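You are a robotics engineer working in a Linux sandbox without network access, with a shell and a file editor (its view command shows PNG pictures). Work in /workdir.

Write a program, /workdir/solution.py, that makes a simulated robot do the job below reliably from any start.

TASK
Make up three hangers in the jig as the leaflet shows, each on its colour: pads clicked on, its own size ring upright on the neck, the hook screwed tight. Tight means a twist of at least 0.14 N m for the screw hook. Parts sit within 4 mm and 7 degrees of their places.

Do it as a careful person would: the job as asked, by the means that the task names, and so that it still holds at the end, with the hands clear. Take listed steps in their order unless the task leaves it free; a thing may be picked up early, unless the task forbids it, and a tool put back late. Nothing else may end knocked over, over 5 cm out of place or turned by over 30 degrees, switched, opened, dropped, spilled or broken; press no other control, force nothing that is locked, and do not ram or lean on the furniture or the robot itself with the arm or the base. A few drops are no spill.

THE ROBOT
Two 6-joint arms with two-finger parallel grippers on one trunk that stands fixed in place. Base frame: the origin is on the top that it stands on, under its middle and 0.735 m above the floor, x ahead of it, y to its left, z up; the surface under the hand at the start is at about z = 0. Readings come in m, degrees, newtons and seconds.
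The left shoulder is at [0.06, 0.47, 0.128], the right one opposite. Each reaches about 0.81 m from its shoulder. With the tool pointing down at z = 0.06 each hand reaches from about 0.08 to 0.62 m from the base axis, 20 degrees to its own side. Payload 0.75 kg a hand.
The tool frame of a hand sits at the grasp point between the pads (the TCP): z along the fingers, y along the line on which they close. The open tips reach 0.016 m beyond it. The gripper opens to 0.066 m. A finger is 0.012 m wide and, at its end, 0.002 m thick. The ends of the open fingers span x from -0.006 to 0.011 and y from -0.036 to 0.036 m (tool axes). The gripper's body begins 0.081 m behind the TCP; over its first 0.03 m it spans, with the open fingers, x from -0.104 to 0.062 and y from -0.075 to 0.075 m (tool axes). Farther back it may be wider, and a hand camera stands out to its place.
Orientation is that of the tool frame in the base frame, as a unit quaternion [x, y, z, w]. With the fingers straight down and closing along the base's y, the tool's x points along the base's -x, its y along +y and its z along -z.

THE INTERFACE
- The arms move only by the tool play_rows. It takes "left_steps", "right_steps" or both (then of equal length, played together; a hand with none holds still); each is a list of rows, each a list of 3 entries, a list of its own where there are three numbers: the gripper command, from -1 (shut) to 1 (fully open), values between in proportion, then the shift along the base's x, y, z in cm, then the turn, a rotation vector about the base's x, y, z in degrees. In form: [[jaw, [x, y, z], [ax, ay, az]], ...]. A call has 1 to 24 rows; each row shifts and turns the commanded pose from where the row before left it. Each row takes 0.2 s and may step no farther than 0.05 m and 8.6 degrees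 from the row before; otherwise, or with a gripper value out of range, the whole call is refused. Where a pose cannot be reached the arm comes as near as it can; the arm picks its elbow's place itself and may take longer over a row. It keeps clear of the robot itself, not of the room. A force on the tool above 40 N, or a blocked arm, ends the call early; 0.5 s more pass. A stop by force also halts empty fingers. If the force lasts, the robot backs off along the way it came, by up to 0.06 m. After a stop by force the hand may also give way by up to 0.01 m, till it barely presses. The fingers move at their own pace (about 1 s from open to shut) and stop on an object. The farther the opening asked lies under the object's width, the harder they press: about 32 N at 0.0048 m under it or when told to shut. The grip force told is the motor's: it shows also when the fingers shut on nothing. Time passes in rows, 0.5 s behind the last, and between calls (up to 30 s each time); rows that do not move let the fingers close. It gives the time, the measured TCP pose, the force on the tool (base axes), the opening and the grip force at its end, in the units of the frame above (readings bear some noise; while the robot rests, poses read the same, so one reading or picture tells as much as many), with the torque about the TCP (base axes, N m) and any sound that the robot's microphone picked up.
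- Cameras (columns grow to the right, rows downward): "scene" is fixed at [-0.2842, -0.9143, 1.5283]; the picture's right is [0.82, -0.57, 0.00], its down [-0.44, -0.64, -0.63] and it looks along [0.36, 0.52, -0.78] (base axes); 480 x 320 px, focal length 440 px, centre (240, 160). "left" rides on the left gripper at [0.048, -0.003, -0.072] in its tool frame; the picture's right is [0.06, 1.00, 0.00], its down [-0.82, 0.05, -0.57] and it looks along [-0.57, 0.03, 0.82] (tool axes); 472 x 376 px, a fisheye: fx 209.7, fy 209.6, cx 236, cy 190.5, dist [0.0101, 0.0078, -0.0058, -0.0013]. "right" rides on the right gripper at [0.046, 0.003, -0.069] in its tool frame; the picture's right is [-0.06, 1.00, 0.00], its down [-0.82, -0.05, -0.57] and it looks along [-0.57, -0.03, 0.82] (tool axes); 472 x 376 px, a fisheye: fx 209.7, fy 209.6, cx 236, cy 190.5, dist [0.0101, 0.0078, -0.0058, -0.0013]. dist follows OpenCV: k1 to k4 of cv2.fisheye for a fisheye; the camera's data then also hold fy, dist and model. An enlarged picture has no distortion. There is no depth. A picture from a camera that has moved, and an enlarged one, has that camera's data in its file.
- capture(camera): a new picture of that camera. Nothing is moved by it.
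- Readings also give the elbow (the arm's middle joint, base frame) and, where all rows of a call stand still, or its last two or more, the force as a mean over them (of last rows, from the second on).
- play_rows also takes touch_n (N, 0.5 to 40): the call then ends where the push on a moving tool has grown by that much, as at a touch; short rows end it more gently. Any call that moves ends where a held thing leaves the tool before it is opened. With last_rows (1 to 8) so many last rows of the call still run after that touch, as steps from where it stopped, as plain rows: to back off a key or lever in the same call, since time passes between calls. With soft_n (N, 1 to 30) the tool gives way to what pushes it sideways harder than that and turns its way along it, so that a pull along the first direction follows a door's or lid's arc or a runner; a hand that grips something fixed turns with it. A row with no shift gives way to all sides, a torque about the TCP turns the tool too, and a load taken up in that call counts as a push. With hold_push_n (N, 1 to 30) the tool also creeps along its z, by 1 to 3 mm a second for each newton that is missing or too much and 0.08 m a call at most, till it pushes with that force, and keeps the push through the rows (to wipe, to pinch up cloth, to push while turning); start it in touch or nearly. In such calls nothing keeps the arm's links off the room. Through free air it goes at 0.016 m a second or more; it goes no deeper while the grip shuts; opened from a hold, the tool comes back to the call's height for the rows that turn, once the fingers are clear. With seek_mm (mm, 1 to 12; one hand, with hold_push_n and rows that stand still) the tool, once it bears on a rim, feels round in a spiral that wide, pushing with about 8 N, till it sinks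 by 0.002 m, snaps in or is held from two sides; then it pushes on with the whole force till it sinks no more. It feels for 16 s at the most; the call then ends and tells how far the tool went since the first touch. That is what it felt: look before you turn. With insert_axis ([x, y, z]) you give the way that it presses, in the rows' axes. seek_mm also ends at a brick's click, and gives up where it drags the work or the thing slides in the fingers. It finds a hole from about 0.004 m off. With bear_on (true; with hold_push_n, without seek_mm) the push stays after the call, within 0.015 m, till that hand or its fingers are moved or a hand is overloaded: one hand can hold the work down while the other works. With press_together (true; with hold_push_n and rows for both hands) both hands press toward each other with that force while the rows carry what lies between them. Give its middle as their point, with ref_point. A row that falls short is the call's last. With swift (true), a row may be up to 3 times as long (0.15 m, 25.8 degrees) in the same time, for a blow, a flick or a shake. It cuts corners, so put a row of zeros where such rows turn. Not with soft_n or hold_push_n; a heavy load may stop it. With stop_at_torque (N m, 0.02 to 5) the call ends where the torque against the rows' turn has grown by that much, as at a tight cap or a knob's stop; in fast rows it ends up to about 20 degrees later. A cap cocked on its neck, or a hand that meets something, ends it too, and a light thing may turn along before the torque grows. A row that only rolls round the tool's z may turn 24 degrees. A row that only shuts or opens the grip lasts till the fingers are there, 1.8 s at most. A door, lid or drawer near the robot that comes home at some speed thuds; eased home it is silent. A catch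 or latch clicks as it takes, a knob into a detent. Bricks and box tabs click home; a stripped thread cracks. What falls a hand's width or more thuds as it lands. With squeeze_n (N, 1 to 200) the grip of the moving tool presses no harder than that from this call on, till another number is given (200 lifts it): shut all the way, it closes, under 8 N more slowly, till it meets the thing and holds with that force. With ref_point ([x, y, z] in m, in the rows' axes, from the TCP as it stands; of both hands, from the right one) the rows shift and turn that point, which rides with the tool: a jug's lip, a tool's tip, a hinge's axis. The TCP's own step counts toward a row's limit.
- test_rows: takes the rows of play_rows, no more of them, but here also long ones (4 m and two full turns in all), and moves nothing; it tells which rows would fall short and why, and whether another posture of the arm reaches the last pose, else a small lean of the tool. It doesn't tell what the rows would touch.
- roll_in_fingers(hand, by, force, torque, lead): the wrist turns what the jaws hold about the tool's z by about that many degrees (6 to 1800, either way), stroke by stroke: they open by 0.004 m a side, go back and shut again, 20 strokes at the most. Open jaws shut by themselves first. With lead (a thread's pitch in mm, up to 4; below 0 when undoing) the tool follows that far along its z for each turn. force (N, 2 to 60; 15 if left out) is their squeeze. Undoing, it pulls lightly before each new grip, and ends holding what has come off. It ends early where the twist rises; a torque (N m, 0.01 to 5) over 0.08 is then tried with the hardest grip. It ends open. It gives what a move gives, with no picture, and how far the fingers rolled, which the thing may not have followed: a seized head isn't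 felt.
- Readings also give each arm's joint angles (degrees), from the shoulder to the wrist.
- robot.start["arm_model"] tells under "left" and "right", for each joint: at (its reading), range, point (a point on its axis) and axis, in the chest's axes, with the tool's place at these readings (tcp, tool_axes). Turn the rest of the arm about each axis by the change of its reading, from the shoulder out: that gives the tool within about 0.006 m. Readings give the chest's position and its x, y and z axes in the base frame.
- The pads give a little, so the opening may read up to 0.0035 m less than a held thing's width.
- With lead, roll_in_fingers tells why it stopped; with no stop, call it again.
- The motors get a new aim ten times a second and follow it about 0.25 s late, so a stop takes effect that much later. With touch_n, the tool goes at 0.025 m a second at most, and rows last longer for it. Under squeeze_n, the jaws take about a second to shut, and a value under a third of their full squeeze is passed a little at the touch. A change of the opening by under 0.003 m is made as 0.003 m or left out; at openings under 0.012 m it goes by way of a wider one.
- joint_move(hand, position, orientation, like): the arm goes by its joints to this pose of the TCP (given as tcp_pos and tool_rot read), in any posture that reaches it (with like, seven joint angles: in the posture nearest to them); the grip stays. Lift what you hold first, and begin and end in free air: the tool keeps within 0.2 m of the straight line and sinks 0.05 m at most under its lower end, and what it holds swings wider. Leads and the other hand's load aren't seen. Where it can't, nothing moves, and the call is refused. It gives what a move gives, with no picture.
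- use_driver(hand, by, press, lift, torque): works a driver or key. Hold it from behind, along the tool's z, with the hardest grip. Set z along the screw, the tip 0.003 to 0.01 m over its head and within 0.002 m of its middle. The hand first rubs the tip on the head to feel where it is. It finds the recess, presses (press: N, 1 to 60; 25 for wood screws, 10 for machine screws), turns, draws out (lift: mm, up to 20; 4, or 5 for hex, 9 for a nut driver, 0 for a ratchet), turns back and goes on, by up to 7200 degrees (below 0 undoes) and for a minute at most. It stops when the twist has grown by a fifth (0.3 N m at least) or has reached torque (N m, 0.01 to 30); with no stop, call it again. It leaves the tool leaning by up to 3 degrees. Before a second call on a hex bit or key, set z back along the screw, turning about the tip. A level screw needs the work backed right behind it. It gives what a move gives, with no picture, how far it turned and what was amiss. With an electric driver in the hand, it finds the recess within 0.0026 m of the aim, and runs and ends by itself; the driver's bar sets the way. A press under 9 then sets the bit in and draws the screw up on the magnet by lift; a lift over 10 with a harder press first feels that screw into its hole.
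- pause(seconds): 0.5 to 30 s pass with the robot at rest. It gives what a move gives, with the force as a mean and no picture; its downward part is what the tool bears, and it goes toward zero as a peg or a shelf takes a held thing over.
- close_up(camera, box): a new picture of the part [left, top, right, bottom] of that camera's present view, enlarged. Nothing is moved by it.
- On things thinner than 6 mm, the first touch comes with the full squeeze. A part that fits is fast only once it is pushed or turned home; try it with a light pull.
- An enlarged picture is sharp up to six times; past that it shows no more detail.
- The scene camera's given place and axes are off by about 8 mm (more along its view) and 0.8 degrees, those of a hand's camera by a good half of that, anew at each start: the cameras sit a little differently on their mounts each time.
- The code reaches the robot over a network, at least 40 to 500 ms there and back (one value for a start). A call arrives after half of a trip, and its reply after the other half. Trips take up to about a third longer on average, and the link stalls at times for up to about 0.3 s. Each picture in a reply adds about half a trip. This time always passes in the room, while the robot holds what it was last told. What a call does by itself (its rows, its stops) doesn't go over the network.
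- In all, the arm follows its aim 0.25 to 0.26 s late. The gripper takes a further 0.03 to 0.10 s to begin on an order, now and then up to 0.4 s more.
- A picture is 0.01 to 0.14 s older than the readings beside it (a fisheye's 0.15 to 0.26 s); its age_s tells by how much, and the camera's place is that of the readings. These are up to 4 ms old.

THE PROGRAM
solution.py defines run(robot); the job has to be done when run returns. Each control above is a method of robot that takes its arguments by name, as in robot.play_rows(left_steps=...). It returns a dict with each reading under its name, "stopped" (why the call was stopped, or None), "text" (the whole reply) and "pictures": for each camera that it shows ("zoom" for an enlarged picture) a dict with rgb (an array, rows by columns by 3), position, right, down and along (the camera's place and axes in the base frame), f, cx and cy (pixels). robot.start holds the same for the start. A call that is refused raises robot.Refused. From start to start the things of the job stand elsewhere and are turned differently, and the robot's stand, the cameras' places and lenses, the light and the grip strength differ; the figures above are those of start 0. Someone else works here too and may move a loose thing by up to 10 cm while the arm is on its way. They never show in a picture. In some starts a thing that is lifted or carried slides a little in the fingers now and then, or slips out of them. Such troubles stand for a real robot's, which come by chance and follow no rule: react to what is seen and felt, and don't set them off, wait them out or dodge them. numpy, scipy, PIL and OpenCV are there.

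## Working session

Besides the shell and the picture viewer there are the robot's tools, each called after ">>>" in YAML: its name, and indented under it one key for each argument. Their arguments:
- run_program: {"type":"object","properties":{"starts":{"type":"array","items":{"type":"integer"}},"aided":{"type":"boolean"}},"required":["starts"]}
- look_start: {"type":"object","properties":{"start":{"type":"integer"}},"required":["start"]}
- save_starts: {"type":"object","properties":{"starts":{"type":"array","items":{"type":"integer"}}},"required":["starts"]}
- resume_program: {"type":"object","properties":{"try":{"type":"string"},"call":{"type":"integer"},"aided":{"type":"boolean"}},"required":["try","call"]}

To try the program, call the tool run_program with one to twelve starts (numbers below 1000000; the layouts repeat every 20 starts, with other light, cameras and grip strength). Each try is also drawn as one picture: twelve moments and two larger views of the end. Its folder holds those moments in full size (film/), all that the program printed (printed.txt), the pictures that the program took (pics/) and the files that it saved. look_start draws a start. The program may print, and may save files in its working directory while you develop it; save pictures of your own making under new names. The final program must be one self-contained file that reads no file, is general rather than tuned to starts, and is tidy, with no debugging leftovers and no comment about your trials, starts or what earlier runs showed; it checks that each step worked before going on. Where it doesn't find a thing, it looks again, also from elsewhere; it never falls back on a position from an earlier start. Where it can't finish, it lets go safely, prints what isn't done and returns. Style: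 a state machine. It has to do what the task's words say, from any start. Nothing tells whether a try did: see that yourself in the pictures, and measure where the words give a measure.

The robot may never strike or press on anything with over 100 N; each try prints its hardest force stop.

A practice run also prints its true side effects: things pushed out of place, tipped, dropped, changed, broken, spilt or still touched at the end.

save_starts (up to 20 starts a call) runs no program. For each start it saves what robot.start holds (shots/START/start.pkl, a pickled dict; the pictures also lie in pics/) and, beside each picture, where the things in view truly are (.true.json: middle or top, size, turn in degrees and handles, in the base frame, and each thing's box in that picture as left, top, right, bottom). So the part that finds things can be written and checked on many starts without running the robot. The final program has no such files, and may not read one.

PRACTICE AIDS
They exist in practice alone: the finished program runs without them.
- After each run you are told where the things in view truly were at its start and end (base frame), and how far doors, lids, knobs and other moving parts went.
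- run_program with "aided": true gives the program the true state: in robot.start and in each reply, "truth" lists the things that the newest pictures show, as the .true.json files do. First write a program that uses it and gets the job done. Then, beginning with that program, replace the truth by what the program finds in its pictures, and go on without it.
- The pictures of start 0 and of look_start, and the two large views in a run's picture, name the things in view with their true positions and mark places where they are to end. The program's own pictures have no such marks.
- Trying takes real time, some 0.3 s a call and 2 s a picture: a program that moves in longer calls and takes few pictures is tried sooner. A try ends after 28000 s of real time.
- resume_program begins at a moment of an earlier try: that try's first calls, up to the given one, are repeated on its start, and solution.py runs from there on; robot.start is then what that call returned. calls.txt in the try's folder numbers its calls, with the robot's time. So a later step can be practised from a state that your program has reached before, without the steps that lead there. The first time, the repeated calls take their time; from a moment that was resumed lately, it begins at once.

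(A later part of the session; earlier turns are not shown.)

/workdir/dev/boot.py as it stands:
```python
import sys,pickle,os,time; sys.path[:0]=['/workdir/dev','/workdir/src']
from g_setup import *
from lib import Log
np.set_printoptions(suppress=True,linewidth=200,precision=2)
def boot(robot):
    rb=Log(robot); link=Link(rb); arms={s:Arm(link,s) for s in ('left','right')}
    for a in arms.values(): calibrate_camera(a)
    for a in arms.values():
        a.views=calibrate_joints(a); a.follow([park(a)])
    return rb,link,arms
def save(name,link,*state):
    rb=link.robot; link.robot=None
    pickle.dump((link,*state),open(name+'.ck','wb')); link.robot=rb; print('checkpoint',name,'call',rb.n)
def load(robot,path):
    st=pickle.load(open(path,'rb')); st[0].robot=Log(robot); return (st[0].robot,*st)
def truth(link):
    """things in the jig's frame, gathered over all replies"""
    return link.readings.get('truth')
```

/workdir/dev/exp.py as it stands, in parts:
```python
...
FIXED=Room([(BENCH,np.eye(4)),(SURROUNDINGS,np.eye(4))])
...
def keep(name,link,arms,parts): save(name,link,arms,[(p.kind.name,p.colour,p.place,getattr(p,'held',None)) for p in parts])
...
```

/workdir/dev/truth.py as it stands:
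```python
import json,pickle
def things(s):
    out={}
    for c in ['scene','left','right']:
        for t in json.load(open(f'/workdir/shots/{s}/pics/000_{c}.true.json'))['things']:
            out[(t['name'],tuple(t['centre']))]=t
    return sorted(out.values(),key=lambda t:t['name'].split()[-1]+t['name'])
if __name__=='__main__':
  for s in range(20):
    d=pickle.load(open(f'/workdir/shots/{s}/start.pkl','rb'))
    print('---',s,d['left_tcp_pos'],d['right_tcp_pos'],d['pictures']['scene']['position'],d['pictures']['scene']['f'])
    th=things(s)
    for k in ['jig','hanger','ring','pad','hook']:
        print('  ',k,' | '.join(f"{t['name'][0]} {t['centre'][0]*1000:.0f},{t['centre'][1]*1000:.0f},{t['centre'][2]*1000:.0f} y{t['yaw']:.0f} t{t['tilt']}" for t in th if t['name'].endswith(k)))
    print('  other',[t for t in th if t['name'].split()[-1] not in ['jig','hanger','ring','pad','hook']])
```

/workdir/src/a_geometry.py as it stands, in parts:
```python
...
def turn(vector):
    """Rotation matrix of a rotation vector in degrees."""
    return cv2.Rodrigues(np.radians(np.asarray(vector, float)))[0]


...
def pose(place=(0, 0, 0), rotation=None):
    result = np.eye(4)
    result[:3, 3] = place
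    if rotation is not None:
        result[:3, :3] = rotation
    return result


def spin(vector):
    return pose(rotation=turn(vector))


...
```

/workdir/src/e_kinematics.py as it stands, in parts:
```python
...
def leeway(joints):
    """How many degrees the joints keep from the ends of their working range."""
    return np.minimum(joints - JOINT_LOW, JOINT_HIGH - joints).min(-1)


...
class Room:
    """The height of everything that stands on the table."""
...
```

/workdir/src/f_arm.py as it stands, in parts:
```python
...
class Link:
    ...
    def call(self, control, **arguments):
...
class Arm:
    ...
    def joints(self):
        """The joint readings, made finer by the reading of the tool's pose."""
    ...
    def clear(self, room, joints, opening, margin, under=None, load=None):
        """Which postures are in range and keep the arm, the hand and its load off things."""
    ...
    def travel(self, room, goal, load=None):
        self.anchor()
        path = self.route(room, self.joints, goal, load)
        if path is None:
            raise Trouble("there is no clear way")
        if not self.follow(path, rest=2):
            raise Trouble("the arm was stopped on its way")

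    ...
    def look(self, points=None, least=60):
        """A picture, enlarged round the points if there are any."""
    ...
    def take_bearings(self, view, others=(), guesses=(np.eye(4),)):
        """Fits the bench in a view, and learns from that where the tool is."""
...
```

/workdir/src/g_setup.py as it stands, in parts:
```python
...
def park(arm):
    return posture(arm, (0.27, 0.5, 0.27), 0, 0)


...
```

View /workdir/view/t.png

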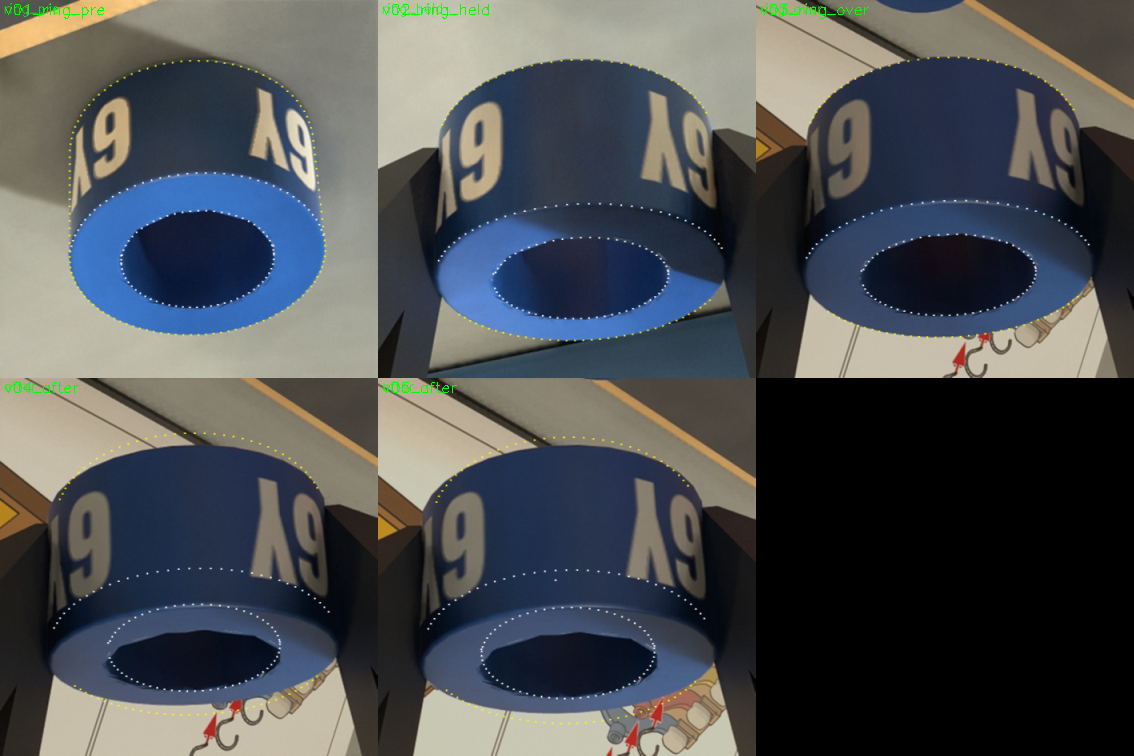

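```bash
cd /workdir; sed -n 1,60p runs/012_start15/solution.py; tail -22 runs/012_start15/printed.txt | cut -c1-250; echo; cat runs/013_start15/solution.py; cat runs/013_start15/printed.txt | cut -c1-250
```

```text
import sys; sys.path.insert(0,'/workdir/dev')
from exp import *
def run(robot):
    rb,link,arms=boot(robot)
    parts=seed(15); L,R=arms['left'],arms['right']; keep('cal',link,arms,parts)
    for c in (YELLOW,RED,BLUE): do_hanger(L,parts,c)
    L.travel(room_of(parts),park(L))
    keep('hangers',link,arms,parts)
    p=near(parts,PAD_KIND,-5,-356); h=of(parts,HANGER_KIND,YELLOW)
    goal,grip,w=choose(R,parts,p,pad_seat(h,-1)@p.kind.twins)
    pick(R,parts,p,grip,w,'pad')
    v=hover(R,parts,p,goal,.025); inhand(R,parts,p,'pad_over')
    T=goal@inv(p.held)
    R.slide(lifted(T,.012)); R.settle(lifted(T,.012),TIP,within=.0006); state(R,p,goal,'over')
    keep('pad',link,arms,parts)
    for z in (9,6,3,0,-3,-6,-10,-15,-20,-25,-30):
        ok=R.follow([R.kinematics.joints(lifted(T,z*MM))],free=False,rest=2); state(R,p,goal,z)
        if not ok: break
    inhand(R,parts,p,'pad_in'); state(R,p,goal,z)
    R.slide(R.tool,free=False)
    let_go(R,p,w); sight(R,parts,p,'pad_done'); print(fmt(inv(goal)@p.place))
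 settled 0.3879462899967615 [ 0.1 -0.2  0.2] [ 0.1  0.2 -0. ]
 width 0.033 26.6
pad_held share 0.79 84 change [ 0.2 -0.4 -0.3] [ 0.2 -0.8 -0.3] w 0.033
 bearings True
pad_over share 0.54 84 change [0.1 0.1 0.3] [ 0.5 -0.5 -0. ] w 0.033
   over [-0.6 -0.1 10. ] [ 0.1  0.3 -0. ] F [3.8, 5.0, -0.2] T [0.08, -0.16, 0.04] w 0.033  []
checkpoint pad call 126
   9 [-0.2 -0.3  9.8] [-0.   0.1 -0. ] F [2.0, 4.3, -0.6] T [-0.15, 0.08, 0.01] w 0.033  []
   6 [-0.8  0.3  6. ] [-0.1 -0.1 -0. ] F [0.2, 1.6, 1.2] T [-0.01, 0.0, 0.02] w 0.033  []
   3 [-0.1 -1.4  5.4] [-0.  -0.2  0.1] F [-4.2, -6.2, 1.0] T [-0.03, 0.03, 0.05] w 0.033  []
   0 [ 1.2 -0.9  3.3] [-0.3 -0.6  0.1] F [2.0, 1.4, 8.0] T [-0.02, 0.06, 0.01] w 0.033  []
   -3 [ 1.7 -1.   2.8] [-0.4 -0.8 -0. ] F [0.7, -1.2, 11.9] T [-0.07, 0.16, 0.02] w 0.033  []
   -6 [ 2.3 -1.1  2.2] [-0.4 -0.9 -0. ] F [-0.1, 0.3, 15.0] T [-0.11, 0.16, -0.03] w 0.033  []
   -10 [ 1.9 -0.7  1. ] [-0.6 -0.9 -0. ] F [-0.8, -4.9, 21.5] T [-0.16, 0.25, -0.04] w 0.033  ['heard: snap']
   -15 [ 2.1 -0.8  0.2] [-0.7 -1.2  0. ] F [-4.2, -5.5, 24.9] T [-0.2, 0.25, -0.03] w 0.033  []
   -20 [ 4.1 -1.1 -8.4] [-0.7 -1.3  0. ] F [-1.1, -0.1, 19.0] T [-0.19, 0.15, -0.03] w 0.0321  []
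   -25 [  4.7  -0.8 -13.3] [-0.7 -1.4  0. ] F [-3.3, -1.5, 22.2] T [-0.13, 0.17, -0.03] w 0.0306  []
   -30 [  4.8  -0.7 -13.6] [-0.8 -1.5  0. ] F [-4.2, -4.5, 28.7] T [-0.11, 0.28, -0.05] w 0.0304  []
pad_in share 0.24 85 change [ 0.9 -0.8  0. ] [-2.4  2.9  3.7] w 0.0304
   -30 [  5.7  -1.5 -13.5] [-3.3  1.4  3.7] F [-4.2, -4.5, 28.7] T [-0.11, 0.28, -0.05] w 0.0304  []
pad_done True share 0.25 72 [ -76.  -108.4   32.6] [ 0.8 -5.1 88.8]
[  6.1  -4.  -13.5] [-2.7 -3.8 -1.1]

import sys; sys.path.insert(0,'/workdir/dev')
from exp import *
def run(robot):
    rb,link,arms,parts=restore(robot,'012_start15/hangers',110); L,R=arms['left'],arms['right']
    h=of(parts,HANGER_KIND,RED); p=of(parts,RING_KIND,RED)
    goal,grip,w=choose(R,parts,p,h.place@pose(Z*COLLAR_TOP*MM)@np.array([spin(Z*a) for a in range(0,360,15)]))
    pick(R,parts,p,grip,w,'ring')
    v=hover(R,parts,p,goal,.03); v=inhand(R,parts,p,'ring_over')
    T=goal@inv(p.held); pt=p.held[:3,3]
    R.slide(lifted(T,.023)); state(R,p,goal,'over')
    for k in range(4):
        R.creep(lifted(T,.019),pt); state(R,p,goal,'creep')
        print(R.settle(lifted(T,.019),pt,within=.0005)); state(R,p,goal,'settled')
        R.creep(lifted(T,.011),pt,free=False); state(R,p,goal,'in')
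        R.slide(lifted(T,.028),free=False); R.slide(lifted(T,.023))
    R.settle(lifted(T,.019),pt,within=.0005); R.creep(lifted(T,.011),pt,free=False); state(R,p,goal,'in')
    R.creep(lifted(T,.001),pt,free=False); state(R,p,goal,'home')
    let_go(R,p,w); sight(R,parts,p,'ring_done'); print(fmt(inv(goal)@p.place))
    p=near(parts,HOOK_KIND,114,-283); p.place=pose((.1154,-.2833,.0247),turn(Z*-55)); h=of(parts,HANGER_KIND,YELLOW)
    goal,grip,w=choose(R,parts,p,h.place@pose(Z*(NECK_TOP+6)*MM)@p.kind.twins)
    goal=lifted(goal,-.006)
    pick(R,parts,p,grip,w,'hook')
    v=hover(R,parts,p,goal,.025); v=inhand(R,parts,p,'hook_over')
    T=goal@inv(p.held); pt=put(p.held,-Z*.012)
    R.slide(lifted(T,.019)); print(R.settle(lifted(T,.015),pt,within=.0005)); state(R,p,goal,'over')
    keep('hook',link,arms,parts)
    for z in (10,7,4,1,-2):
        R.creep(lifted(T,z*MM),pt,free=False); state(R,p,goal,z)
    inhand(R,parts,p,'hook_in'); state(R,p,goal)
    let_go(R,p,w); sight(R,parts,p,'hook_done'); print(fmt(inv(goal)@p.place))
    keep('stands',link,arms,parts)
choice 3.02761261923551 2.5982631651954167 12 371
ring_pre True share 0.94 193 [141.  -54.1  11.3] [  0.1   0.  -35.2]
 off [-0.5  3.3 -0.4] [-0.   0.   0.4]
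 settled 3.0037860862210874 [-0.7  2.9 -0.3] [ 0.  -0.2  0.3]
 width 0.0246 27.0
ring_held share 0.11 176 change [ 0.5 -0.2 -0.3] [ 0.9 -1.8 -1.5] w 0.0246
 bearings True
ring_over share 0.14 185 change [0.7 0.5 1. ] [ 2.8 -3.5 -2.7] w 0.0246
   over [ 2.5  1.6 20.9] [-0.5 -0.4  0.2] F [5.6, 9.3, 1.2] T [-0.18, 0.0, 0.0] w 0.0242  []
   creep [ 0.8 -0.  19.1] [-0.8  0.1  0.1] F [6.6, 8.9, 0.9] T [-0.17, 0.02, -0.03] w 0.0242  []
0.0025702216108342483
   settled [ 1.7 -1.7 19.2] [-0.8  0.4  0.2] F [2.6, 4.5, 0.1] T [-0.07, 0.12, -0.02] w 0.0242  []
   in [-0.7  2.9 18. ] [0.3 1.4 0.2] F [4.5, 5.9, 6.2] T [-0.19, 0.08, -0.03] w 0.0242  []
   creep [-1.4 -0.9 18.6] [-0.1  0.1  0.1] F [-0.1, 0.6, 3.4] T [-0.12, 0.1, 0.0] w 0.0242  []
0.0008465910180158384
   settled [-0.5  0.4 18.3] [-0.   0.3 -0. ] F [4.5, 7.8, 0.5] T [-0.14, 0.05, -0.01] w 0.0242  []
   in [-0.4  1.4 18. ] [0.4 0.8 0. ] F [4.2, 7.4, 4.3] T [-0.18, -0.07, 0.01] w 0.0242  []
   creep [-0.7 -0.5 19.4] [-0.4  0.1  0.1] F [1.3, 1.9, 2.2] T [-0.15, 0.02, 0.01] w 0.0242  []
0.00029545541396587815
   settled [-0.4 -0.  19. ] [ 1.3 -0.8 -0.1] F [4.3, 7.1, -1.0] T [0.03, 0.01, -0.01] w 0.0242  []
   in [-0.3  0.8 17.7] [ 1.9 -0.5 -0.2] F [4.4, 6.3, 4.1] T [-0.14, 0.08, -0.03] w 0.0242  []
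   creep [-0.4  0.1 19.4] [-0.   0.3 -0. ] F [1.1, 1.6, 2.8] T [-0.17, 0.0, -0.01] w 0.0242  []
0.0016187260089790877
   settled [-1.5 -0.3 19.9] [ 0.1 -0.1 -0.1] F [1.5, 1.5, 2.6] T [-0.11, 0.06, -0.02] w 0.0242  []
   in [-1.1  3.9 17.9] [ 0.5  0.5 -0.2] F [3.2, 3.6, 13.0] T [-0.23, 0.06, -0.03] w 0.0242  []
   in [-1.   2.7 18. ] [-0.6  0.1  0.3] F [-4.8, -7.0, 2.4] T [0.01, -0.14, 0.01] w 0.0242  []
   home [-0.9  9.7 18.1] [ 1.2  1.1 -0.4] F [1.8, 0.7, 17.5] T [-0.25, 0.14, 0.01] w 0.0242  []
ring_done True share 0.11 207 [  2.8   6.8 119.1] [  5.3  -1.3 -88.8]
[-7.1  3.1 16.1] [4.1 2.2 1.7]
choice 5.240781712678025 3.4150471983704236 8 21
hook_pre True share 0.43 263 [ 114.4 -283.3   25.5] [ -0.8   0.2 -56. ]
 off [0.9 1.1 0.9] [-0.2 -0.1 -0.2]
 settled 2.941434259521264 [-2.2 -1.7 -0.4] [ 0.4 -0.2 -0.1]
 width 0.0185 26.8
hook_held share 0.49 162 change [-0.3  1.4 -0.5] [3.7 0.6 0.6] w 0.0183
 bearings True
hook_over share 0.52 168 change [-0.  -1.1  0.7] [-0.1  0.1  8.3] w 0.0183
0.0007590679421375138
   over [-0.5 -0.1 14.4] [-0.5 -0.1 -0.1] F [0.1, 1.9, -2.9] T [0.05, -0.08, -0.08] w 0.0183  []
checkpoint hook call 189
   10 [ 0.6  0.2 12.8] [-0.  -0.5 -0.6] F [4.0, 4.7, 0.3] T [-0.13, 0.02, 0.09] w 0.0183  []
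   7 [ 1.5 -0.2 12.8] [ 0.1 -1.5 -0.6] F [4.5, 3.8, 1.9] T [-0.15, 0.04, 0.13] w 0.0183  []
   4 [ 0.2 -0.2  7.1] [ 0.2 -1.8 -1.2] F [3.3, 3.0, 2.5] T [-0.17, 0.11, 0.14] w 0.018  []
   1 [ 2.6 -1.7  7. ] [ 0.2 -0.7 -0.1] F [-3.8, -6.1, 7.0] T [0.1, 0.01, -0.15] w 0.018  []
   -2 [ 4.1 -2.4  7. ] [ 0.7 -0.5 -0.8] F [0.6, -4.6, 11.6] T [-0.15, 0.04, 0.13] w 0.018  []
hook_in share 0.58 159 change [-0.3 -0.1 -0.1] [-0.9  2.7 -9.2] w 0.018
    [ 3.9 -2.5  7. ] [ -0.2   2.2 -10. ] F [0.6, -4.6, 11.6] T [-0.15, 0.04, 0.13] w 0.018  []
hook_done True share 0.72 255 [-80.    0.  125.1] [-0.3 -0.4 17.2]
[0.1 0.4 6.6] [ -0.4  -0.3 -12.7]
checkpoint stands call 199
```

```bash
cd /workdir; cat > solution.py <<'E'
import sys; sys.path.insert(0,'/workdir/dev')
from exp import *
def viewpoint(A,room,spot,dist,slant=0):
    cams=[]
    for tau in (0,12,24,36):
        for az in range(0,360,30) if tau else [0]:
            for roll in range(0,360,20):
                R=turn(turn(Z*az)@X*tau)@turn(Z*roll)@turn(X*180)
                cams.append((pose(spot,R)@pose(-Z*dist)@spin(X*-8),tau))
    T=np.array([c for c,_ in cams])@inv(A.mount); tau=np.array([t for _,t in cams])
    j=A.kinematics.joints(T)
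    cost=abs(tau-slant)/10+np.abs(j-A.joints).max(1)/150+3/(1+leeway(j).clip(0)/2)
    cost[(leeway(j)<2)|~A.clear(room,j,WIDE,.02)]=np.inf
    k=np.argmin(cost); print('view',spot,cost[k],tau[k],j[k]); return j[k]
def run(robot):
    rb,link,arms=boot(robot); L,R=arms['left'],arms['right']
    keep('cal',link,arms,[])
    room=Room([],FIXED); room.heights=np.maximum(room.heights,.11)
    for A,spots in ((L,((0,300),(0,60))),(R,((-80,-120),(80,-120),(80,-340),(-80,-340)))):
        for s in spots:
            spot=np.array([*s,11])*MM
            A.travel(room,viewpoint(A,room,spot,.28))
            rb.tag='survey'
            v=A.look(); print(A.take_bearings(v))
            link.call('close_up',camera=A.side,box=[116,40,356,280])
            rb.tag=''
        A.travel(room,park(A))
    keep('surveyed',link,arms,[])
E
```

```text
(no output)
```

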